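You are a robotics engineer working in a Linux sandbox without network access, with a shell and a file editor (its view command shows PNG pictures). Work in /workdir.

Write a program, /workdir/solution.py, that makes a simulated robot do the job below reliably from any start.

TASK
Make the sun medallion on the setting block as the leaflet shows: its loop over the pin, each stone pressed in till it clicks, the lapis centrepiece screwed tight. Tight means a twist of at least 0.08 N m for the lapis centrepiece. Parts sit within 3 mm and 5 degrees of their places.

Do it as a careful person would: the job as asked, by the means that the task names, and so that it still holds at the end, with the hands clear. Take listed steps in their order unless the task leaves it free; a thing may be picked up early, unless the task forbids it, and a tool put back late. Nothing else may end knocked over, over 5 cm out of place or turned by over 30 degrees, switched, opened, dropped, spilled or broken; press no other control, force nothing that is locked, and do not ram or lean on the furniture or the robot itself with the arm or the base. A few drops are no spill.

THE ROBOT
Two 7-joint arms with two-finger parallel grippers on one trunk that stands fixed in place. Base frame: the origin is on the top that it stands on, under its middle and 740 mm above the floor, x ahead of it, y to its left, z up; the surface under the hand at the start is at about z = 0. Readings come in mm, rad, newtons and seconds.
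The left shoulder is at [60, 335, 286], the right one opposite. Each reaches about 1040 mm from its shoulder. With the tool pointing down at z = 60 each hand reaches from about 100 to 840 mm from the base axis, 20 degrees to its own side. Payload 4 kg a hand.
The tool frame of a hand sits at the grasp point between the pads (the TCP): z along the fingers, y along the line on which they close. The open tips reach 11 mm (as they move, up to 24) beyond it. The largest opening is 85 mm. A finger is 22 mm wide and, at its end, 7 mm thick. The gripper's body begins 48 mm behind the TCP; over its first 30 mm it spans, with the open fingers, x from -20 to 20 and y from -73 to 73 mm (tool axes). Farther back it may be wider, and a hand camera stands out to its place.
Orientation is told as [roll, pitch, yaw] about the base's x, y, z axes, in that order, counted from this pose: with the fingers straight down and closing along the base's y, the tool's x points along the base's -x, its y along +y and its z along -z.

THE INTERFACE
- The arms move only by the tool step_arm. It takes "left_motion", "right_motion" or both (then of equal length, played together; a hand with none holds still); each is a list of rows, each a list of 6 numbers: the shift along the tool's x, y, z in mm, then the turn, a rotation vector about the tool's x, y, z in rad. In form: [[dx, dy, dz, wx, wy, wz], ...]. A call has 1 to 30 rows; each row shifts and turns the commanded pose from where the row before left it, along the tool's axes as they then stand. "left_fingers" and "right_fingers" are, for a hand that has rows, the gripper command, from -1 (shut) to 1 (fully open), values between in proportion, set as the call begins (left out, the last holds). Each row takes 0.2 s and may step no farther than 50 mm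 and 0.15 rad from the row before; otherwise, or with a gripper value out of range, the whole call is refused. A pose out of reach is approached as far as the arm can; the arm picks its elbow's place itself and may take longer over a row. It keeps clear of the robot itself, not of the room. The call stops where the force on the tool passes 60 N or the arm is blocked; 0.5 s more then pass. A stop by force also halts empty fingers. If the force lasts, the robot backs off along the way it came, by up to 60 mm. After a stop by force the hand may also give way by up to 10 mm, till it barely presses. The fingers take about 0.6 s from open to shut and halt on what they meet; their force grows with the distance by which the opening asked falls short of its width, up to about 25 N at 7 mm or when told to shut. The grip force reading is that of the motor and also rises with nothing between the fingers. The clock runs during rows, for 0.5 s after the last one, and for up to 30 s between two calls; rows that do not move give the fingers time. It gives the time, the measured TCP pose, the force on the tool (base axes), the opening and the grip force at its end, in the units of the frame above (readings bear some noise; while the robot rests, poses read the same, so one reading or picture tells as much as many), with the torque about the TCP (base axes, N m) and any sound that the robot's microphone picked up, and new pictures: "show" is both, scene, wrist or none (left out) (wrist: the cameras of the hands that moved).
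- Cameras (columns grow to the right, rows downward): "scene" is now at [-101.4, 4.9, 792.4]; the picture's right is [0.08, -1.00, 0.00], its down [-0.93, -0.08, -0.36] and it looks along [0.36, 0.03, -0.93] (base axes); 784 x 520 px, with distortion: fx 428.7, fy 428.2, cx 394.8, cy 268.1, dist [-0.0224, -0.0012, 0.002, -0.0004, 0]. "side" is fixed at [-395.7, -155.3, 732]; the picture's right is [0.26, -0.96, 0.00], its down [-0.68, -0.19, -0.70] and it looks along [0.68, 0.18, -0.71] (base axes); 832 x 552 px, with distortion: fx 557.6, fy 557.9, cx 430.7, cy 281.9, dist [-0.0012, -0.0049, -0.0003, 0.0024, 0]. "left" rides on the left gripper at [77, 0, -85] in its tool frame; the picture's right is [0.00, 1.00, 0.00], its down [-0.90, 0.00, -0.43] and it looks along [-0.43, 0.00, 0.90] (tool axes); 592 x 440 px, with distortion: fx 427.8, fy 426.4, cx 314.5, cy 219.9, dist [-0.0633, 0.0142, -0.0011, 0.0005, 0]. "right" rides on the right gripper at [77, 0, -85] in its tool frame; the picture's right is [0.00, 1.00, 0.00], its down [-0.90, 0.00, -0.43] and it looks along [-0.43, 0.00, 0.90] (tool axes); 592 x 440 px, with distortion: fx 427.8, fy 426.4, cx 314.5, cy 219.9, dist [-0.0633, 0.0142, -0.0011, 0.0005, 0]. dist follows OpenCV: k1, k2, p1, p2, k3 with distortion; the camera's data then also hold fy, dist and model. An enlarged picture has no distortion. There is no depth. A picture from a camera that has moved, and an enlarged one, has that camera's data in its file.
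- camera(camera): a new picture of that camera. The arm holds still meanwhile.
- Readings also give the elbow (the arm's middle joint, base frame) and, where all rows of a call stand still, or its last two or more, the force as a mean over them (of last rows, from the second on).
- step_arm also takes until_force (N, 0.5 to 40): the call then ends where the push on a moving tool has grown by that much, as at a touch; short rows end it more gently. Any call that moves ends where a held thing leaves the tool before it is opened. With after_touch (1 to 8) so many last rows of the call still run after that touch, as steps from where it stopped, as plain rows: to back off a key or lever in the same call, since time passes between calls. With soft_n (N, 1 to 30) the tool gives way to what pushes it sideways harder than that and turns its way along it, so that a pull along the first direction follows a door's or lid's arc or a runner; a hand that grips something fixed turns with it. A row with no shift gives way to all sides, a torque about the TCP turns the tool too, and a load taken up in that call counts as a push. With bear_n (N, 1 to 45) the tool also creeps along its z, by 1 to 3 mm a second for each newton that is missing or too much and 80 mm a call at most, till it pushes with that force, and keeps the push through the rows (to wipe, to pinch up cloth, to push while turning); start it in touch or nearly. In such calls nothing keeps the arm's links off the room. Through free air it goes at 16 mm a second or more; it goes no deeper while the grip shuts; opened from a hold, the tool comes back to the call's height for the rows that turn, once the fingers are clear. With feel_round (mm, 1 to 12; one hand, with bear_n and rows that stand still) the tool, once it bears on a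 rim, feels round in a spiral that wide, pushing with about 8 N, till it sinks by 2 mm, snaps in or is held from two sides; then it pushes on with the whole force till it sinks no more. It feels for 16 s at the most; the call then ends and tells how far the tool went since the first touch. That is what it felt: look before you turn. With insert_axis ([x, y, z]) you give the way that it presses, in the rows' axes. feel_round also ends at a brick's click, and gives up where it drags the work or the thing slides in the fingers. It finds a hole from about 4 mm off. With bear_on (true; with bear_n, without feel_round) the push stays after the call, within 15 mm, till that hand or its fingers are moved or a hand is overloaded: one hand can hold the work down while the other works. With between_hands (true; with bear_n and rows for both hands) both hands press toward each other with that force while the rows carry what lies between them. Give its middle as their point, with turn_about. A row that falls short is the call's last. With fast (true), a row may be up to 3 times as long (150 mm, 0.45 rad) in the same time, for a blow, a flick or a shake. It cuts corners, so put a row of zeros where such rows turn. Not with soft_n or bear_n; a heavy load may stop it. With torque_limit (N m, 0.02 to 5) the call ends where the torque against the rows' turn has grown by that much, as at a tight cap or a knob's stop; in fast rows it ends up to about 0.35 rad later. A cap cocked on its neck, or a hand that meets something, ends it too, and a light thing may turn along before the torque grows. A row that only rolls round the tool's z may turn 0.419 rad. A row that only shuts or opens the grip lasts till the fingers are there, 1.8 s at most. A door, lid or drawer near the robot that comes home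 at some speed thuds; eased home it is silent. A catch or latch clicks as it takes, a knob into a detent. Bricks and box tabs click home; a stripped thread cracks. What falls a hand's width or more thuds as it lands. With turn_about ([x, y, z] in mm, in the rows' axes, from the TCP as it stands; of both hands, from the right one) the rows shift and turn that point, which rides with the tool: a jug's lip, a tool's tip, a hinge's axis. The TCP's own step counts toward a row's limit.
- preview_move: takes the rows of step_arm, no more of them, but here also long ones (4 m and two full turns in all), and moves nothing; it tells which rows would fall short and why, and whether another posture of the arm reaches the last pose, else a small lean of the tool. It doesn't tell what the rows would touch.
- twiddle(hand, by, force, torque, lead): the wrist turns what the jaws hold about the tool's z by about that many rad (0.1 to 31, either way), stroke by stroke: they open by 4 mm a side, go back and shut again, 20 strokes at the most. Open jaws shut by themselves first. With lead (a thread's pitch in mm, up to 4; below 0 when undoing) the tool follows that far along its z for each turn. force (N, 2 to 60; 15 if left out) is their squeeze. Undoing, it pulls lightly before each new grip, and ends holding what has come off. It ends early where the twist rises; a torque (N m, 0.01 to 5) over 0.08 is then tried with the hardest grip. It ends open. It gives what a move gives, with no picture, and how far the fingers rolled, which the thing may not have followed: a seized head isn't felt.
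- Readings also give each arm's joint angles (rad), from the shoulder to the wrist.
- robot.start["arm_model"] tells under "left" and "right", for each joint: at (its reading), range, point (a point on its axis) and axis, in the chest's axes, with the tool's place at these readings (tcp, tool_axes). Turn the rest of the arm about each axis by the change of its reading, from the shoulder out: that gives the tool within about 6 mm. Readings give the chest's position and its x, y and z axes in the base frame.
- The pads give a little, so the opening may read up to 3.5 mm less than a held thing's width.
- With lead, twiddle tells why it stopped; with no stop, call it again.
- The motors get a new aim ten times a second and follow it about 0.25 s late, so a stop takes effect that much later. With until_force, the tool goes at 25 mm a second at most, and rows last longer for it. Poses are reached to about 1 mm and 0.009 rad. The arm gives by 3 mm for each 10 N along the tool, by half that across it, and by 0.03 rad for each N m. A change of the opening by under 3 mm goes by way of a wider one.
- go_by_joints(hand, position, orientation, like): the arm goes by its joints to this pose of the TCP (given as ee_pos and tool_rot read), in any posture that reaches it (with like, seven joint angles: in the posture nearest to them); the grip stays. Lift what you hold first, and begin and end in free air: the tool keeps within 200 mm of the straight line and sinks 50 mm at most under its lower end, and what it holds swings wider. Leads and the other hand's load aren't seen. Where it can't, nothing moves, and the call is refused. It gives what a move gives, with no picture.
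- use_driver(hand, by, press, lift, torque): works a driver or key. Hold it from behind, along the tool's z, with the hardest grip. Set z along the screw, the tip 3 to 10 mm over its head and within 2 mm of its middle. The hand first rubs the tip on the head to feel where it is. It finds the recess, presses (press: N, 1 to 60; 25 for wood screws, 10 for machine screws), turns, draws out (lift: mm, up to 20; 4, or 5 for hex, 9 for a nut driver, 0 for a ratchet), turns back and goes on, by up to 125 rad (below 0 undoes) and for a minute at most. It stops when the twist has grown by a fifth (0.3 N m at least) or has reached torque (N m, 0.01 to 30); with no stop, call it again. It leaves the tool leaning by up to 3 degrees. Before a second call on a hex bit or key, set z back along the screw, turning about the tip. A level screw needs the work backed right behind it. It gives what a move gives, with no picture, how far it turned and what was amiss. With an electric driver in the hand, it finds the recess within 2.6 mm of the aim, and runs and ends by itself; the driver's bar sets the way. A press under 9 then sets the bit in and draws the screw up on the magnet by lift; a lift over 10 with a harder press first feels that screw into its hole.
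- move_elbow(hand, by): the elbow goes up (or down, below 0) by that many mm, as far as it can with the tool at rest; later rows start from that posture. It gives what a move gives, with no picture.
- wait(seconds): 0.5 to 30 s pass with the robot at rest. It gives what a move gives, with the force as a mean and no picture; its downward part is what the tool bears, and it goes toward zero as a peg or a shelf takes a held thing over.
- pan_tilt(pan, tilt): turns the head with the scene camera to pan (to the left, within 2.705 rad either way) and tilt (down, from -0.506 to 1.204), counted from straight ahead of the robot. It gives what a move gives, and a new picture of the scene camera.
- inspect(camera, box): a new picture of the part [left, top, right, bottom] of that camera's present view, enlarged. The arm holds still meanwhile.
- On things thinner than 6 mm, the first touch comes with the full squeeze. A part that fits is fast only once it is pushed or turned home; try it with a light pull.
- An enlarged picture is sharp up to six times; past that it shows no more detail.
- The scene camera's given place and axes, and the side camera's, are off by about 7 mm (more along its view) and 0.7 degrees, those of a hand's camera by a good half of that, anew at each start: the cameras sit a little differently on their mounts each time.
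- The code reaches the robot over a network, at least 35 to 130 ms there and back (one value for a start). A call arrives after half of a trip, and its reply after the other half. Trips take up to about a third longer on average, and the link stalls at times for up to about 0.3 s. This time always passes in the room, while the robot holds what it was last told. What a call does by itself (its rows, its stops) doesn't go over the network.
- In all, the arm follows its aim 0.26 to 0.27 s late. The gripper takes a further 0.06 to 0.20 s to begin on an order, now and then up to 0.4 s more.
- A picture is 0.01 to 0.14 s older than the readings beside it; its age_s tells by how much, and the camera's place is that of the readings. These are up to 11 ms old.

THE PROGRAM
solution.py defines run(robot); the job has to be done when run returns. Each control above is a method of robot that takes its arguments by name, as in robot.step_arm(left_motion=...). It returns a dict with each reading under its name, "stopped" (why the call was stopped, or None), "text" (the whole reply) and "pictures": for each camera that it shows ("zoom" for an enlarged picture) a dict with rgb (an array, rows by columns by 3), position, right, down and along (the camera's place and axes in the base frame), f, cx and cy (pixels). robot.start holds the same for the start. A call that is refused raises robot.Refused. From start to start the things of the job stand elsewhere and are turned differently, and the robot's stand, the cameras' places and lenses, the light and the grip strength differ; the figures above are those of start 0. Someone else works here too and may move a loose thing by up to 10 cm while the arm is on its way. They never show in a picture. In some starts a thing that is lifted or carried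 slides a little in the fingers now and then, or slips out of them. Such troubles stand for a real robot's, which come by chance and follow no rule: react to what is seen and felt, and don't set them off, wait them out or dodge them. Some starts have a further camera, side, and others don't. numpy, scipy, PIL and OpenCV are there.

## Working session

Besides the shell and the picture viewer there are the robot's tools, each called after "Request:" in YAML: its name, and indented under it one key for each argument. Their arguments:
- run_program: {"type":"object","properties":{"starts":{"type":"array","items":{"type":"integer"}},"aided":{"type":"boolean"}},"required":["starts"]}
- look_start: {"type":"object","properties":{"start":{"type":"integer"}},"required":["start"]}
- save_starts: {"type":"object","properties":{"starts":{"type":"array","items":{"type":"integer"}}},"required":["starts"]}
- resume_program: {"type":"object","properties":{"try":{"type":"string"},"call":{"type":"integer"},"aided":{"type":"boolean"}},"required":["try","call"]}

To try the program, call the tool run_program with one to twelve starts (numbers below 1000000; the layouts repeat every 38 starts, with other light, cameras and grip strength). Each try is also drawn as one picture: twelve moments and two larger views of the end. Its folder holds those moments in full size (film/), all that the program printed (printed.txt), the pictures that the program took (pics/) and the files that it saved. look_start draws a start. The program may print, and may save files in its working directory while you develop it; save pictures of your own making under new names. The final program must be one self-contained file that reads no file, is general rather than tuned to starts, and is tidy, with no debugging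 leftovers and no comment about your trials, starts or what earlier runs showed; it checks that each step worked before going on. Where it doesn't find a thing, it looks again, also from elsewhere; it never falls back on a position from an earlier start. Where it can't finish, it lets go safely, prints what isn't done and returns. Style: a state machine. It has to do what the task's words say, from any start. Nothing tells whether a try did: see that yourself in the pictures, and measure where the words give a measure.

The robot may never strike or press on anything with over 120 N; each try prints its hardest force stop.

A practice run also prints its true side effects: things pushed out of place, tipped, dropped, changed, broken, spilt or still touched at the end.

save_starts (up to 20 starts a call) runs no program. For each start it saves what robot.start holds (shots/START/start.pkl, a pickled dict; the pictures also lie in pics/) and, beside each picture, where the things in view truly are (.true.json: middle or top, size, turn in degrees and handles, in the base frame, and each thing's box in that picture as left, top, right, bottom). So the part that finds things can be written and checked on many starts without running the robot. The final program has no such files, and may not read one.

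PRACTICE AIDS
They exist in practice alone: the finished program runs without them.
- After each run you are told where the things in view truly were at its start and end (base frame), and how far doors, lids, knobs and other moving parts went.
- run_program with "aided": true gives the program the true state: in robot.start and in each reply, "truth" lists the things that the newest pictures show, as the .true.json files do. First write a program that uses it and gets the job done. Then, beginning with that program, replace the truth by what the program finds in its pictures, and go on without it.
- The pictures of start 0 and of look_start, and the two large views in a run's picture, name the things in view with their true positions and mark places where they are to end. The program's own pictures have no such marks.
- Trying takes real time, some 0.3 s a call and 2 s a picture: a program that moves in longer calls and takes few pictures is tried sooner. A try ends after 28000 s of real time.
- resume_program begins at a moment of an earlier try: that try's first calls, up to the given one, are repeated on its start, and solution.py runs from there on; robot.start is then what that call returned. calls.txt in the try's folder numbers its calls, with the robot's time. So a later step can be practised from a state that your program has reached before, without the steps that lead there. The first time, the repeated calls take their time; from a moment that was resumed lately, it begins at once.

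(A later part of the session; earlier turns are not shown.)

```bash
cd /workdir/dev; sed -n 280,325p p6_job.py; cat ../mk.py; cat hook.py spy.py; cat ../t17.py 2>/dev/null || cat t17.py; ls; ls ..
```

```text
                                                    gap, part, True)
                    worth += (axes[:, :, 0] @ part.axes[:, 0]) / 2 - 4 * np.clip(0.45 - hand.arm.slack(ends), 0, None)
                    room = np.minimum(room, end_room)
                options += [(worth[i], Grip(hand, places[i], axes[i], joints[i], gap, back[i]))
                            for i in np.flatnonzero((room > need) & (sight > 0) & low)]
            if options:
                return max(options, key=lambda option: option[0])[1]
        return None

    def forget(self, part):
        if part.doubt >= HEAD_DOUBT:
            self.phantoms.append((part.kind, part.place))
        if part in self.room.loose:
            self.room.loose.remove(part)

    def approach(self):
        """Brings a hand over the part and looks, till the part lies where the hand is aimed."""
        part = self.candidates()[0]
        for _ in range(5):
            grip, before, sightings = self.choose_grip(part), part.place, part.sightings
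            if grip is None:
                if part.doubt > 5 and self.peer_at(part.place) and part.doubt < 5 and part in self.room.loose:
                    continue
                self.forget(part)
                if part.doubt < 5:
                    raise Trouble(f"there is no room to grip the {part.kind}")
                return self.find
            self.hand = hand = grip.hand
            if abs(hand.gap - grip.gap) > 8:
                hand.set_gap(grip.gap)
            hand.travel(grip.place + HOVER * grip.back, grip.axes, grip.joints, HOVER)
            part.sightings, part.doubt = sightings, max(part.doubt, 4.0)
            view = self.look_round(hand, part.place, 130)
            seen = part.doubt < 2 if part.kind == "plate" else part.sightings > sightings
            if not seen:
                self.forget(part)
                self.last_seen = before
                return self.find
            again = self.choose_grip(part)
            if again and again.hand is hand and np.allclose(again.axes, grip.axes) and level_distance(part.place, before) < 20:
                self.part, self.grip = part, again
                return self.grasp
        raise Trouble(f"the {part.kind} gives no steady aim")

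    def measure_loose(self, part):
        """Measures a part from close by; tells whether it is there."""
import glob,sys
def source(): return ''.join(open(f).read() for f in sorted(glob.glob('/workdir/dev/p[0-9]_*.py')))
open('/workdir/sol.py','w').write(source())
if __name__=='__main__':
    a=sys.argv[1]
    if a=='final': s=source().rstrip()+'\n'
    elif a=='dev': s=source()+open('/workdir/dev/hook.py').read()+open('/workdir/dev/spy.py').read()+'\nrun=harness(run)\n'
    else: s=source()+open('/workdir/dev/hook.py').read()+open(f'/workdir/dev/{a}.py').read()+'\nrun=harness(run)\n'
    if a=='dev' and len(sys.argv)>2: s=s.replace('RESUME=None',f'RESUME=({sys.argv[2]!r},{sys.argv[3]},{(sys.argv[4:] or ["find"])[0]!r})')
    compile(s,'solution.py','exec');open('/workdir/solution.py','w').write(s)

# ======== development harness (not part of the final program)
import pickle, sys, time, traceback, re
np.set_printoptions(precision=2, suppress=True, linewidth=200)
LOG=[];TRACE=[];CALLS=[0]
_vi=View.__init__
def _init(self,picture,*a,**k):
    _vi(self,picture,*a,**k);self.picture=picture
View.__init__=_init
_look=Hand.look
def _lk(self,*a,**k):
    v=_look(self,*a,**k)
    p=dict(v.picture);p['rgb']=cv2.imencode('.png',p['rgb'])[1]
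    LOG.append(dict(tag=sys._getframe(1).f_code.co_name,call=CALLS[0],hand=self.name,place=self.place,axes=self.axes,gap=self.gap,picture=p,mount=self.mount.copy(),calibrated=self.calibrated,truth=Proxy.truth))
    note('   pic',len(LOG)-1,LOG[-1]['tag'])
    return v
Hand.look=_lk
def note(*a):
    TRACE.append(f'[{CALLS[0]}] '+' '.join(f'{x:.2f}' if isinstance(x,(float,np.floating)) else str(x) for x in a))
def say(*a):
    note(*a);print(TRACE[-1])
class Proxy:
    truth=None
    def __init__(s,r): s.r=r;s.start=r.start;s.Refused=r.Refused;Proxy.truth=r.start.get('truth');s.t=0
    def __getattr__(s,n):
        f=getattr(s.r,n)
        def g(**k):
            CALLS[0]+=1
            try: st=f(**k)
            except s.Refused as e: note(n,'REFUSED',e);raise
            if st.get('truth'): Proxy.truth=st['truth']
            h=k.get('hand') or ('left' if 'left_motion' in k else 'right' if 'right_motion' in k else None)
            if h and h+'_ee_pos' in st:
                s.t=st['time_s']
                ex=[l for l in st['text'].split('\n') if l and not re.match(r'(time_s|(left|right)_(ee_pos|tool_rot|force|mean force|wrist_torque|finger_gap|finger_force|joint angles|elbow)|(left|right) joints allow[^:]*|chest position|chest axes|head pan, tilt): [-0-9., \[\]]*$',l) and l!=st['stopped']]
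                o={a:b for a,b in k.items() if a not in('hand','position','orientation','like','left_motion','right_motion')}
                note(f"  {n[:5]} {h[0]} t{st['time_s']} p{st[h+'_ee_pos']} r{st[h+'_tool_rot']} F{st[h+'_force']} T{st[h+'_wrist_torque']} g{st[h+'_finger_gap']}/{st[h+'_finger_force']} q7 {st[h+'_joint angles'][6]}",o or '',(st['stopped'] or '').replace('the force on the tool changed by as much as was asked; the commanded pose now lies on the row\'s line, as far along as the tool got','touch'),ex or '')
            return st
        return g
def dump():
    pickle.dump(LOG,open('log.pkl','wb'));open('trace.txt','w').write('\n'.join(TRACE)+'\n')
def harness(f):
    def run(robot):
        t0=time.time();p=Proxy(robot)
        try: f(p)
        except Exception: traceback.print_exc(file=sys.stdout)
        finally: dump();print(f'calls {CALLS[0]} pics {len(LOG)} sim {p.t} real {time.time()-t0:.0f} cpu {time.process_time():.0f}')
    return run
def keep(name,room,*hands,**more):
    pickle.dump(dict(room={k:((v.foot,v.facing) if k=='leaflet' else v) for k,v in room.__dict__.items()},hands={h.name:dict(mount=h.mount,calibrated=h.calibrated,parked=h.parked,aim=h.aim,aim_axes=h.aim_axes,load=h.load) for h in hands},more=more),open(f'{name}.pkl','wb'));say('kept',name,'at call',CALLS[0])
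def pair(robot,room):
    L,R=Hand(robot,'left',room),Hand(robot,'right',room);L.other,R.other=R,L;return L,R
def restore(robot,path,first):
    d=pickle.load(open(path,'rb'));room=Room();room.__dict__.update(d['room']);room.leaflet=Leaflet(*room.leaflet)
    st=pickle.load(open(first,'rb'));pics=st['pictures'];st.update(robot.start);st['pictures']=pics;robot.start=st
    L,R=pair(robot,room)
    for h in(L,R): h.__dict__.update(d['hands'][h.name])
    return room,L,R,d['more']
def _spy(name):
    f=getattr(Job,name)
    def g(self,*a,**k):
        note('==',name,self.steps[0] if self.steps else '')
        if name in('find','inspect'): snap(self)
        return f(self,*a,**k)
    g.__name__=name;setattr(Job,name,g)
def snap(job):
    import io
    class P(pickle.Pickler):
        def persistent_id(s,o): return 'robot' if o is job.robot else None
    b=io.BytesIO();P(b).dump(_plain(job,{}));open(f'job{CALLS[0]}.pkl','wb').write(b.getvalue())
def _plain(o,memo):
    if isinstance(o,(Job,Hand,Room,Part,Leaflet,Grip,Arm)):
        if id(o) not in memo:
            d=memo[id(o)]={'__class':type(o).__name__};d.update({k:_plain(v,memo) for k,v in o.__dict__.items()})
        return memo[id(o)]
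    if isinstance(o,list): return [_plain(v,memo) for v in o]
    return o
def _rich(o,memo):
    if isinstance(o,dict) and '__class' in o:
        if id(o) not in memo:
            x=memo[id(o)]=object.__new__(globals()[o['__class']]);x.__dict__.update({k:_rich(v,memo) for k,v in o.items() if k!='__class'})
        return memo[id(o)]
    if isinstance(o,list): return [_rich(v,memo) for v in o]
    return o
for _n in 'survey calibrate find approach grasp put_down lay_plate carry_gem press_stone start_thread tighten inspect recover give_up peer_at look_from_head set_upright press_home'.split():
    if hasattr(Job,_n): _spy(_n)
def _f(x):
    if isinstance(x,np.ndarray) and x.shape==(3,3): return np.degrees(Rotation.from_matrix(x).as_euler('xyz'))
    if isinstance(x,(tuple,list)): return '('+' '.join(str(_f(y)) for y in x)+')'
    if isinstance(x,(float,np.floating)): return round(float(x),3)
    if isinstance(x,Grip): return f'{x.hand.name} {x.place} {_f(x.axes@TOOL_DOWN)} gap {x.gap}'
    return x
def _tell(name,cls=None):
    f=getattr(cls,name) if cls else globals()[name]
    def g(*a,**k):
        r=f(*a,**k);note('     >',name,_f(r));return r
    if cls: setattr(cls,name,g)
    else: globals()[name]=g
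for _n in 'find_block find_plate find_gems fit_plate fit_mount find_pins fit_gem kind_at'.split(): _tell(_n)
for _n in 'choose_grip misfit foot_height'.split(): _tell(_n,Job)
_hv=Job.head_view
def _headv(self,picture,*a,**k):
    p=dict(picture);p['rgb']=cv2.imencode('.png',p['rgb'])[1];LOG.append(dict(tag='head',call=CALLS[0],hand='scene',place=np.zeros(3),picture=p));note('   pic',len(LOG)-1,'head');return _hv(self,picture,*a,**k)
Job.head_view=_headv
_print=print
def print(*a,**k):
    if not k and not str(a[0]).startswith('['): note('!!',*a);_print(f'[{CALLS[0]}]',*a)
    else: _print(*a,**k)
RESUME=None
if RESUME:
    def run(robot):
        folder,call,state=RESUME
        class U(pickle.Unpickler):
            def persistent_load(s,i): return robot
        job=_rich(U(open(f'/workdir/runs/{folder}/job{call}.pkl','rb')).load(),{});CALLS[0]=call
        fresh=pickle.load(open(f'/workdir/runs/{folder}/first.pkl','rb'));robot.start=fresh
        for k,v in Job(robot).__dict__.items(): job.__dict__.setdefault(k,v)
        job.survey=getattr(job,state);job.work()
else:
    _run=run
    def run(robot):
        pickle.dump(dict(robot.start),open('first.pkl','wb'));_run(robot)
import mk,time
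from sol import *
from lib0 import start,truth
from t11 import Fake
np.set_printoptions(precision=1,suppress=True,linewidth=200)
def setup(s):
    d=start(s);T=truth(s);r=Fake(d);job=Job(r);room=job.room
    tl=T[-1];f=np.radians(tl['yaw']+90);room.leaflet=Leaflet(np.array(tl['centre'])-radial(f)*96.5,f)
    v=View(d['pictures']['scene']);B=find_block(v,np.array([300,0.]),420)
    G=find_gems(v,np.array([200,0.]),560,1.5);off=[]
    for t in T[1:-1]:
        off+=[p[:2]-t['centre'][:2] for k,p in G if t['name'].startswith(k) and level_distance(p,t['centre'])<45]
    room.block=at_height(B[:2]-np.median(off,0),46);room.block_turn=f
    room.loose=[Part(t['name'].split()[0],at_height(t['centre'],0),1.) for t in T[1:-1]]
    p=Part('plate',at_height(T[0]['centre'],0),1.);p.axes=turn(np.radians(T[0]['yaw']+90));room.loose.append(p)
    for h in job.hands[::-1]: h.park();h.calibrated=True
    return job
if __name__=='__main__':
  for s in range(38):
    job=setup(s);room=job.room;out='';t0=time.time()
    while job.steps:
        p=job.candidates()[0];g=job.choose_grip(p)
        if g is None: out+=f' NONE:{p.kind[:3]}{p.place[:2]}'
        else:
            lean=np.degrees(np.arcsin(abs(g.axes[2,0])));out+=f" {g.hand.name[0]}"+(f"{lean:.0f}{p.place[:2]}" if lean>1 else '')+('t' if g.gap-p.width<7 else '')+('s' if abs((p.place-g.place)@g.axes[:,0])>4 and lean<1 else '')
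            h=job.hand=g.hand;h.gap=g.gap
            try:
                h.travel(g.place+80*g.back,g.axes,g.joints,80)
                if p.kind!='plate':
                    room.loose.remove(p);h.place,h.axes=g.place,g.axes;h.gap=p.width;job.hold(p,p.place,p.axes);job.check_hold=lambda:None
                    if lean>1: p.place=np.array([0,0,29.]);p.axes=TOOL_DOWN
                    h.robot.st[h.name+'_finger_gap']=p.width
                    job.carry_gem()
            except Trouble as e: out+=f'<{e}>'
            h.load=np.zeros((0,4))
        if p in room.loose: room.loose.remove(p)
        p.place,p.axes=job.target()
        if p.kind=='plate': room.plate=p
        else: room.fitted.append(p)
        job.steps.pop(0)
    print(s,out,f'{time.time()-t0:.1f}s',flush=True)
base.py
e1.py
e10.py
e2.py
e3.py
e4.py
e5.py
e6.py
e7.py
e8.py
e9.py
ex.py
hook.py
kin.py
p1_head.py
p2_vision.py
p3_fit.py
p4_body.py
p5_plan.py
p6_job.py
spy.py
dev
lg.py
lib0.py
mk.py
mont.py
pics
runs
shots
sol.py
solution.py
start0
t1.py
t10.py
t11.py
t12.py
t13.py
t14.py
t15.py
t16.py
t17.py
t18.py
t2.py
t3.py
t4.py
t5.py
t6.py
t7.py
t8.py
t9.py
v
x10.npy
x10b.npy
x10c.npy
x14.npy
```

```bash
cd /workdir/dev; cat p2_vision.py p3_fit.py
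```

```text
# ---------------------------------------------------------------------------- pictures

class View:
    """A picture with its camera, corrected by a mounting error (shift and turn in the camera's axes)."""

    def __init__(self, picture, mount=None, hides=()):
        self.rgb = picture["rgb"]
        self.focal = np.array([picture["f"], picture.get("fy", picture["f"])])
        self.centre = np.array([picture["cx"], picture["cy"]])
        self.dist = picture.get("dist")
        self.given_origin = np.array(picture["position"], float)
        self.given_axes = Rotation.from_matrix(
            np.array([picture["right"], picture["down"], picture["along"]]).T).as_matrix()
        self.set_mount(np.zeros(6) if mount is None else mount)
        self.clear = np.full(self.rgb.shape[:2], 255, np.uint8)
        for hull in hides:
            self.hide(hull)

    def set_mount(self, mount):
        self.origin = self.given_origin + self.given_axes @ mount[:3]
        self.axes = self.given_axes @ rotation(mount[3:])

    def project(self, points):
        local = (np.asarray(points, float) - self.origin) @ self.axes
        depth = np.maximum(local[..., 2], 1.0)
        x, y = np.clip(local[..., 0] / depth, -2.2, 2.2), np.clip(local[..., 1] / depth, -2.2, 2.2)
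        if self.dist is not None:
            k1, k2, p1, p2, _ = self.dist
            r = np.minimum(x * x + y * y, 1.6)
            gain = 1 + k1 * r + k2 * r * r
            x, y = x * gain + 2 * p1 * x * y + p2 * (r + 2 * x * x), y * gain + p1 * (r + 2 * y * y) + 2 * p2 * x * y
        return np.stack([x, y], -1) * self.focal + self.centre

    def hide(self, corners):
        """Marks what lies behind a convex body as not seen."""
        corners = corners[(corners - self.origin) @ self.axes[:, 2] > 10]
        if len(corners) >= 3:
            cv2.fillConvexPoly(self.clear, cv2.convexHull(np.int32(np.round(self.project(corners)))), 0)

    def hide_balls(self, balls):
        """Marks what lies behind these balls as not seen."""
        ring = radial(np.arange(10) * np.pi / 5)
        for ball in balls:
            ray = ball[:3] - self.origin
            if ray @ self.axes[:, 2] > ball[3]:
                across = np.linalg.svd(ray[None])[2][1:]
                self.hide(ball[:3] + ball[3] * ring[:, :2] @ across)

    def sees(self, pixels, border=2):
        height, width = self.clear.shape
        u, v = pixels[..., 0], pixels[..., 1]
        inside = (u >= border) & (v >= border) & (u < width - 1 - border) & (v < height - 1 - border)
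        return inside & (self.clear[np.clip(v, 0, height - 1).astype(int), np.clip(u, 0, width - 1).astype(int)] > 0)

    def from_above(self, middle, half, z, step):
        """The plane at height z redrawn as a map: colours, where it is seen, and each cell's place."""
        offsets = np.arange(-half, half + step / 2, step)
        x, y = np.meshgrid(middle[0] + offsets, middle[1] + offsets)
        places = np.dstack([x, y, np.full_like(x, z)])
        pixels = self.project(places).astype(np.float32)
        cell = step * self.focal[0] / np.linalg.norm(at_height(middle, z) - self.origin)
        source = cv2.GaussianBlur(self.rgb, (0, 0), max(0.5, 0.4 * cell))
        colours = cv2.remap(source, pixels[..., 0], pixels[..., 1], cv2.INTER_LINEAR, borderMode=cv2.BORDER_REPLICATE)
        return colours, self.sees(pixels), places


def sample(image, pixels):
    return map_coordinates(image, [pixels[..., 1], pixels[..., 0]], order=1, mode="nearest")


def tint(colours, grey):
    """Log ratios against a grey: red to green, blue to green, and brightness."""
    logs = np.log((np.asarray(colours, np.float32) + 10) / (np.asarray(grey, np.float32) + 10))
    return logs[..., 0] - logs[..., 1], logs[..., 2] - logs[..., 1], logs.mean(-1)


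def has_hue(red, blue, hue, strength, spread=23):
    off = wrap(np.arctan2(blue, red) - np.radians(hue))
    return (np.abs(off) < np.radians(spread)) & (np.hypot(red, blue) > strength)


def table_grey(colours, seen=None):
    """The colour of the bare table: the median of the nearly neutral, middling bright pixels."""
    colours = (colours.reshape(-1, 3) if seen is None else colours[seen])[::5].astype(np.float32)
    red, blue, _ = tint(colours, [128, 133, 139])
    plain = (np.hypot(red, blue) < 0.14) & (colours[:, 1] > 75) & (colours[:, 1] < 200)
    return np.median(colours[plain], 0) if plain.sum() > 20 else np.array([135.0, 140.0, 146.0])


def ring_kernel(inner, outer, step):
    n = int(np.ceil(outer / step))
    r = np.hypot(*np.mgrid[-n:n + 1, -n:n + 1]) * step
    kernel = ((r >= inner) & (r <= outer)).astype(np.float32)
    return kernel / kernel.sum()


def share(mask, inner, outer, step):
    """For each cell, how much of the ring round it lies in the mask."""
    return cv2.filter2D(mask.astype(np.float32), -1, ring_kernel(inner, outer, step), borderType=cv2.BORDER_CONSTANT)


# ---------------------------------------------------------------------------- finding things roughly

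class Leaflet:
    """The standing card, by the middle of its foot and the level direction in which it leans away."""

    def __init__(self, foot, facing):
        self.foot, self.facing = at_height(foot, 0.0), facing
        self.back, self.side = radial(facing), radial(facing + np.pi / 2)

    def corners(self, margin=0.0):
        top = self.back * LEAFLET_RUN + UP * (LEAFLET_TOP + margin)
        return np.array([self.foot + s * (LEAFLET_HALF + margin) * self.side + p
                         for s in (-1, 1) for p in (-margin * self.back, top, LEAFLET_DEPTH * self.back)])


def find_leaflet(view):
    """Fits the card's bright face; None if nothing like it is in view."""
    grey = table_grey(view.rgb, view.clear > 0)
    red, blue, bright = tint(cv2.GaussianBlur(view.rgb, (0, 0), 1.0), grey)
    paper = np.clip(bright / 0.25, 0, 1) * (np.hypot(red, blue) < 0.17)
    seen = (view.clear > 0).astype(np.float32)
    slope = np.hypot(LEAFLET_RUN, LEAFLET_TOP)

    def border(inset):
        across, up = np.linspace(-1, 1, 16) * (LEAFLET_HALF - inset), np.linspace(inset, slope - inset, 10)
        return np.array([(a, u) for a in across for u in up[[0, -1]]] + [(a, u) for a in across[[0, -1]] for u in up])

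    def score(poses, inset):
        back, side = radial(poses[:, 2])[:, None], radial(poses[:, 2] + np.pi / 2)[:, None]
        foot = np.c_[poses[:, :2], np.zeros(len(poses))][:, None]
        means = []
        for spots in (border(inset), border(-inset)):
            points = foot + side * spots[:, :1] + (back * LEAFLET_RUN + UP * LEAFLET_TOP) * spots[:, 1:] / slope
            pixels = view.project(points)
            weight = view.sees(pixels)
            means.append((sample(paper * seen, pixels) * weight).sum(1) / (weight.sum(1) + 8))
        return means[0] - means[1]

    best, value = np.array([420.0, 0.0, 0.0]), 0.0
    for span, swing, counts, inset in ((330, 1.2, (27, 27, 17), 22), (36, 0.16, (11, 11, 11), 10), (9, 0.04, (7, 7, 9), 5)):
        spreads = [np.linspace(-s, s, n) for s, n in zip((span, span, swing), counts)]
        poses = best + np.stack(np.meshgrid(*spreads), -1).reshape(-1, 3)
        values = score(poses, inset)
        best, value = poses[values.argmax()], values.max()
    return Leaflet(best[:2], best[2]) if value > 0.3 else None


def find_block(view, middle, half):
    """The middle of the block's brown top, or None."""
    step = 3.0
    colours, seen, places = view.from_above(middle, half, BLOCK_TOP, step)
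    red, blue, bright = tint(colours, table_grey(colours, seen))
    brown = (red - blue > 0.16) & (red - blue < 0.75) & (red > 0.07) & (bright < -0.2) & seen
    score = share(brown, 0, BLOCK_RADIUS - 3, step) - share(brown, BLOCK_RADIUS + 5, BLOCK_RADIUS + 25, step)
    best = np.unravel_index(score.argmax(), score.shape)
    return places[best] if score[best] > 0.5 else None


def plate_shape(x, y):
    """Whether points in the plate's own axes (x toward the loop) lie on it."""
    r, bearing = np.hypot(x, y), np.arctan2(y, x)
    ray = np.round(bearing / (np.pi / 8)).astype(int)
    along, across = r * np.cos(bearing - ray * np.pi / 8), np.abs(r * np.sin(bearing - ray * np.pi / 8))
    tip = np.where(ray % 2, SHORT_RAY[0], LONG_RAY[0])
    on_ray = (ray != 0) & (along < tip) & (across < 0.5 + 5.2 * (tip - along) / (tip - 47))
    loop = np.hypot(x - LOOP_AT, y)
    on_loop = (loop > LOOP_INNER) & ((loop < LOOP_OUTER) | ((np.abs(y) < 2.7) & (x > 0) & (x < LOOP_AT)))
    return (r < PLATE_RADIUS) | on_ray | on_loop


def brass_mask(colours, grey):
    red, blue, bright = tint(colours, grey)
    glare = (colours.min(-1) > 235) | ((colours[..., 1] > 235) & (blue < -0.12))
    return has_hue(red, blue, BRASS_HUE, 0.33) | glare


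def find_plate(view, middle, half, z=0.0):
    """The plate's middle, the bearing of its loop and how clearly that stands out; None if it isn't seen."""
    step = 2.0
    colours, seen, places = view.from_above(middle, half + 90, z + PLATE_EDGE, step)
    grey = table_grey(view.rgb, view.clear > 0)
    brass = brass_mask(colours, grey) & seen
    tinted = brass & (colours.min(-1) <= 235)
    score = (share(brass, 0, 48, step) - 3 * share(seen & ~brass, 0, 46, step) * 0.5
             - 2 * share(brass, 72, 84, step) - (share(tinted, 0, 60, step) < 0.1))
    score[np.abs(places[..., :2] - middle[:2]).max(-1) > half] = -9
    best = np.unravel_index(score.argmax(), score.shape)
    if score[best] < 0.2:
        return None

    # The rays and the loop settle the turn, and with it the middle.
    centre, step = places[best], 0.5
    colours, seen, places = view.from_above(centre, 84, z + PLATE_EDGE, step)
    vote = cv2.GaussianBlur(np.where(seen, brass_mask(colours, grey) - 0.5, 0).astype(np.float32), (0, 0), 1.0)
    radii, bearings = np.arange(50.0, 71.0)[:, None], np.arange(360) * np.pi / 180
    x, y = radii * np.cos(bearings), radii * np.sin(bearings)
    template = np.fft.rfft(plate_shape(x, y) - 0.5).conj()
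    shifts = np.stack(np.meshgrid(*[np.arange(-9, 9.1, 1.5)] * 2), -1).reshape(-1, 2)
    matches = np.array([np.fft.irfft(np.fft.rfft(sample(vote, (np.dstack([x, y]) + s + 84) / step)) * template).sum(0)
                        for s in shifts]) / (x.size / 4)
    shift, degree = np.unravel_index(matches.argmax(), matches.shape)
    rival = matches[shift][np.abs(wrap(bearings - bearings[degree])) > 0.25].max()
    return at_height(centre[:2] + shifts[shift], z), wrap(bearings[degree]), matches.max() - rival


def find_gems(view, middle, half, step):
    """The stones and the centrepiece that lie on the grey table, as (kind, place)."""
    colours, seen, places = view.from_above(middle, half, 9.0, step)
    grey = table_grey(colours, seen)
    red, blue, bright = tint(colours, grey)
    plain = seen & (np.hypot(red, blue) < 0.09) & (bright > -0.75)
    filled = np.where(plain[..., None], colours, np.uint8(grey))
    small = cv2.resize(filled, None, fx=step / 3, fy=step / 3, interpolation=cv2.INTER_AREA)
    ground = cv2.resize(cv2.medianBlur(small, 15), colours.shape[1::-1])
    red, blue, bright = tint(colours, ground)
    masks = {kind: has_hue(red, blue, hue, 0.3) & (bright > -1.3) for kind, hue in HUES.items()}
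    masks["howlite"] = (bright > 0.16) & (np.hypot(red, blue) < 0.2)
    found = []
    for kind, mask in masks.items():
        radius = 13.0 if kind == "lapis" else 8.0
        mask = cv2.morphologyEx(np.uint8(mask & seen), cv2.MORPH_CLOSE, np.uint8(ring_kernel(0, 2.5, step) > 0))
        count, labels, stats, _ = cv2.connectedComponentsWithStats(mask)
        for label in range(1, count):
            area = stats[label, cv2.CC_STAT_AREA] * step ** 2 / (np.pi * radius ** 2)
            if not 0.35 < area < 2.6 or stats[label, 2:4].max() * step > 4 * radius:
                continue
            blob = labels == label
            place = places[blob].mean(0)
            away = level_distance(places, place)
            around = (away > radius + 8) & (away < radius + 18)
            if (plain & around).sum() > 0.3 * around.sum() and (plain & around).sum() > 0.5 * (seen & around).sum():
                if kind != "howlite" or (bright[around & plain] > 0.12).mean() < 0.15:
                    found.append((kind, at_height(place, 0.0)))
    return found


# ---------------------------------------------------------------------------- measuring things closely

def match_edges(view, contrast, points, tangents, outward, reach, floor):
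    """Looks across a body's outline, up to reach mm, for where the contrast image falls off.

    Gives which points found an edge and, for those, the edge's pixel and its outward normal.
    """
    pixels = view.project(points)
    along = view.project(points + 0.2 * tangents) - pixels
    normals = along[:, ::-1] * [1, -1] / (np.linalg.norm(along, axis=1, keepdims=True) + 1e-9)
    normals *= np.sign(((view.project(points + 0.2 * outward) - pixels) * normals).sum(1))[:, None]
    width = max(3.0, reach * view.focal[0] / np.linalg.norm(points.mean(0) - view.origin))
    offsets = np.arange(-width - 2, width + 2.01, 0.5)
    fall = -np.gradient(sample(contrast, pixels[:, None] + normals[:, None] * offsets[:, None]), axis=1) * 2
    peak = fall[:, 4:-4].argmax(1) + 4
    height = fall[np.arange(len(fall)), peak]
    weights = np.clip(fall - 0.5 * height[:, None], 0, None) * (np.abs(offsets - offsets[peak, None]) < 2.6)
    edges = pixels + normals * ((weights * offsets).sum(1) / (weights.sum(1) + 1e-9))[:, None]
    found = (height > floor) & view.sees(pixels, 4) & view.sees(edges, 4)
    return found, edges[found], normals[found]


def edge_gaps(view, points, match):
    """How far, in pixels, the outline's points lie outside the edges that they were matched with."""
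    found, edges, normals = match
    return ((view.project(points[found]) - edges) * normals).sum(1)


def settle(residuals, guess):
    return least_squares(residuals, guess, loss="soft_l1", f_scale=0.5, x_scale="jac", max_nfev=25).x


def plate_outline():
    """Points on the plate's rim in its own axes, and their outward normals."""
    points, normals = [], []
    for ray in range(1, 16):
        tip, foot, end = SHORT_RAY if ray % 2 else LONG_RAY
        axes = turn(ray * np.pi / 8)
        for s in (-1, 1):
            normal = np.array([foot - end, s * (tip - 47), 0])
            for part in np.linspace(0.3, 0.8, 4 if ray % 2 else 7):
                points.append(axes @ [47 + (tip - 47) * part, s * (foot + (end - foot) * part), 0])
                normals.append(axes @ normal / np.linalg.norm(normal))
    between = radial([(ray + 0.5) * np.pi / 8 + nudge for ray in range(16) for nudge in (-0.03, 0, 0.03)])
    outer = radial(np.linspace(-2.3, 2.3, 16))
    return (np.r_[points, PLATE_RADIUS * between, [LOOP_AT, 0, 0] + LOOP_OUTER * outer] + PLATE_EDGE * UP,
            np.r_[normals, between, outer])


PLATE_RIM, PLATE_NORMALS = plate_outline()


def brass_contrast(view):
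    rgb = view.rgb.astype(np.float32)
    return cv2.GaussianBlur(rgb[..., 1] - rgb[..., 2] + 1.5 * np.clip(rgb.mean(2) - 205, 0, None), (0, 0), 0.8)


def fit_plate(view, place, axes, free, reaches=(3.0, 1.5, 0.8, 0.6)):
    """Fits the plate's pose, lying flat or, if free, in all six ways.

    Gives place, axes and the part of the outline in view that fits.
    """
    contrast = brass_contrast(view)
    moves = np.eye(6) if free else np.eye(6)[[0, 1, 5]]

    def pose(x):
        change = x[:-1] @ moves
        return place + change[:3], rotation(change[3:]) @ axes

    for reach in reaches:
        rim, outward = place + PLATE_RIM @ axes.T, PLATE_NORMALS @ axes.T
        match = match_edges(view, contrast, rim, np.cross(axes[:, 2], outward), outward, reach, 2.5)
        if match[0].sum() < 40:
            return place, axes, 0.0

        def residuals(x):
            moved, turned = pose(x)
            return np.r_[edge_gaps(view, moved + PLATE_RIM @ turned.T, match) + x[-1], x[-1]]

        x = settle(residuals, np.zeros(len(moves) + 1))
        gaps = residuals(x)[:-1]
        place, axes = pose(x)
    pixel = np.linalg.norm(place - view.origin) / view.focal[0]
    return place, axes, (np.abs(gaps) * pixel < 0.35).sum() / max(view.sees(view.project(rim), 4).sum(), 60)


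def fit_mount(views, centre):
    """A hand camera's mounting error and the block's middle, from several views of the block's rim.

    Gives mount, middle and the smallest part of the rim that fits in any of the views.
    """
    contrasts = [cv2.GaussianBlur(view.rgb[..., 0].astype(np.float32) - view.rgb[..., 2], (0, 0), 1.0) for view in views]
    ring = radial(np.arange(144) * np.pi / 72)
    # On the side toward the camera the block's flank blurs the rim.
    arcs = [ring[ring @ (view.origin - centre) < BLOCK_RADIUS - 8] for view in views]
    spread = np.array([4, 4, 4, 0.007, 0.007, 0.007])

    def rims(x):
        for view in views:
            view.set_mount(x[:6])
        return [at_height(x[6:8], BLOCK_TOP) + BLOCK_RADIUS * arc for arc in arcs]

    def gaps(x):
        return [edge_gaps(view, rim, match) + x[8] for view, rim, match in zip(views, rims(x), matches)]

    x = np.r_[np.zeros(6), centre[:2], 0.0]
    for reach in (12, 5, 2, 1, 1):
        matches = [match_edges(view, contrast, rim, np.cross(UP, arc), arc, reach, 1.0)
                   for view, contrast, rim, arc in zip(views, contrasts, rims(x), arcs)]
        x = settle(lambda x: np.concatenate(gaps(x) + [x[:6] / spread, 3 * x[8:]]), x)
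    fits = [(np.abs(gap) < 1.5).sum() / len(arc) for gap, arc in zip(gaps(x), arcs)]
    return x[:6], at_height(x[6:8], BLOCK_TOP), min(fits)


def find_pins(views, centre):
    """The bearing of the block's loop pin, from the pins' bright tips, and how clearly it stands out."""
    step, half = 0.25, 70.0
    spots = []
    for view in views:
        colours, seen, _ = view.from_above(centre, half, PIN_TOP, step)
        light = np.log(colours[..., 2].astype(np.float32) + 20)
        lump = cv2.morphologyEx(light, cv2.MORPH_TOPHAT, np.uint8(ring_kernel(0, 3.0, step) > 0))
        spots.append(cv2.GaussianBlur(lump, (0, 0), 0.7 / step) * seen)
    spots = np.mean(np.sqrt(spots), 0) ** 2
    bearings = np.arange(1440) * np.pi / 720
    score = sum(np.sqrt(sample(spots, (radius * radial(bearings + offset)[:, :2] + half) / step)) for radius, offset in PINS)
    best = bearings[score.argmax()]
    rival = score[np.abs(wrap(bearings - best)) > 0.15].max()
    weights = np.clip(score - 0.9 * score.max(), 0, None) * (np.abs(wrap(bearings - best)) < 0.05)
    return wrap(best + (weights * wrap(bearings - best)).sum() / weights.sum()), score.max() / rival


def gem_outline(view, kind, foot, axis):
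    """Pixels and normals along a gem's silhouette and along the upper edge of its metal base."""
    profile = LAPIS_PROFILE if kind == "lapis" else STONE_PROFILE
    toward = np.cross(np.cross(axis, view.origin - foot), axis)
    toward /= np.linalg.norm(toward)

    def ring(radius, height, angles):
        return foot + height * axis + radius * radial(angles)[:, :2] @ [toward, np.cross(axis, toward)]

    surface = np.concatenate([ring(*point, np.arange(36) * np.pi / 18) for point in profile])
    hull = cv2.convexHull(np.float32(view.project(surface)))[:, 0]
    hull = np.r_[hull, hull[:1]]
    length = np.r_[0, np.cumsum(np.linalg.norm(np.diff(hull, axis=0), axis=1))]
    marks = np.linspace(0, length[-1], 64, endpoint=False)
    outline = np.c_[np.interp(marks, length, hull[:, 0]), np.interp(marks, length, hull[:, 1])]
    band = view.project(ring(*profile[3], np.linspace(-1, 1, 20)))
    along = np.r_[np.roll(outline, -1, 0) - np.roll(outline, 1, 0), np.gradient(band, axis=0)]
    return np.r_[outline, band], along[:, ::-1] * [1, -1] / np.linalg.norm(along, axis=1, keepdims=True)


def fit_gem(view, kind, foot, spans, ways=np.eye(3)[:2], axis=UP):
    """Slides a gem's outline along two directions, by up to these spans, to where it meets the picture's edges.

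    Gives its foot and by what factor the edges there stand out over those at the other places tried.
    """
    pixel = np.linalg.norm(foot - view.origin) / view.focal[0]
    smooth = cv2.GaussianBlur(view.rgb.astype(np.float32), (0, 0), max(1.0, 0.22 / pixel))
    slopes = np.gradient(smooth, axis=1), np.gradient(smooth, axis=0)
    merit = None
    for reach, step in ((spans, 0.4), ((0.4, 0.4), 0.08)):
        outline, normals = gem_outline(view, kind, foot, axis)
        shifts = np.stack(np.meshgrid(*[np.arange(-r, r + step / 2, step) for r in reach]), -1).reshape(-1, 2) @ ways
        middle = foot + 7 * axis
        pixels = np.float32(outline + (view.project(middle + shifts) - view.project(middle))[:, None])
        across = sum(cv2.remap(slope, pixels[..., 0], pixels[..., 1], cv2.INTER_LINEAR) * normal[:, None]
                     for slope, normal in zip(slopes, normals.T))
        scores = (np.sqrt(np.linalg.norm(across, axis=-1)) * view.sees(pixels)).mean(1)
        merit = merit or scores.max() / (np.median(scores) + 1e-6)
        foot = foot + shifts[scores.argmax()]
    return foot, merit


def kind_at(view, point, radius):
    """The kind of gem whose colour the picture shows round a point, if any."""
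    spots = point + np.concatenate([r * radial(np.arange(12) * np.pi / 6) for r in np.linspace(0.2, 1, 5) * radius])
    pixels = view.project(spots)
    columns, rows = np.int32(pixels[view.sees(pixels)]).T
    if len(rows) < 20:
        return None
    red, blue, _ = tint(view.rgb[rows, columns], table_grey(view.rgb, view.clear > 0))
    shares = {kind: has_hue(red, blue, hue, 0.3).mean() for kind, hue in HUES.items()}
    shares["howlite"] = (np.hypot(red, blue) < 0.25).mean()
    kind = max(shares, key=shares.get)
    return kind if shares[kind] > 0.5 else None
```

```bash
cd /workdir; python3 mk.py dev
```

```text
(no output)
```

Request:
run_program:
  starts: [10]

```text
start 10: the program ran to its end; ended at 341 s after 191 calls; force stops 1, the hardest at 60 N; side effects: none; picture: runs/014_start10/film.png
truly, at the start (base frame, mm): brass sun plate middle [416.0, 298.0, 10.0], turned -2.0 degrees; carnelian stone middle [356.0, 92.0, 7.0], turned 18.0 degrees; carnelian stone middle [442.0, -254.0, 7.0], turned -1.0 degrees; howlite stone middle [390.0, -268.0, 7.0], turned 66.0 degrees; howlite stone middle [370.0, -80.0, 7.0], turned 18.0 degrees; turquoise stone middle [399.0, -35.0, 7.0], turned -89.0 degrees; turquoise stone middle [453.0, -99.0, 7.0], turned -144.0 degrees; amethyst stone middle [241.0, -59.0, 7.0], turned 2.0 degrees; amethyst stone middle [391.0, 153.0, 7.0], turned 129.0 degrees; lapis centrepiece middle [319.0, 34.0, 10.0], turned -122.0 degrees; leaflet middle [636.0, 65.0, 133.0], turned -90.0 degrees
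truly, at the end (base frame, mm): brass sun plate middle [398.0, 71.0, 56.0], turned -69.0 degrees; carnelian stone middle [424.0, 97.0, 58.0], turned 58.0 degrees; carnelian stone middle [434.0, 71.0, 56.0], turned -41.0 degrees; howlite stone middle [423.0, 45.0, 56.0], turned 161.0 degrees; howlite stone middle [319.0, 189.0, 8.0], turned 80.0 degrees; turquoise stone middle [373.0, 97.0, 58.0], turned -31.0 degrees; turquoise stone middle [396.0, 34.0, 57.0], turned -30.0 degrees; amethyst stone middle [361.0, 72.0, 56.0], turned -21.0 degrees; amethyst stone middle [371.0, 46.0, 56.0], turned 137.0 degrees; lapis centrepiece middle [398.0, 71.0, 72.0], turned -27.0 degrees
[189] Stopping: the lapis doesn't come tight
[190] Not done: lapis
[191] calls 191 pics 46 sim 340.8 real 325 cpu 9
```

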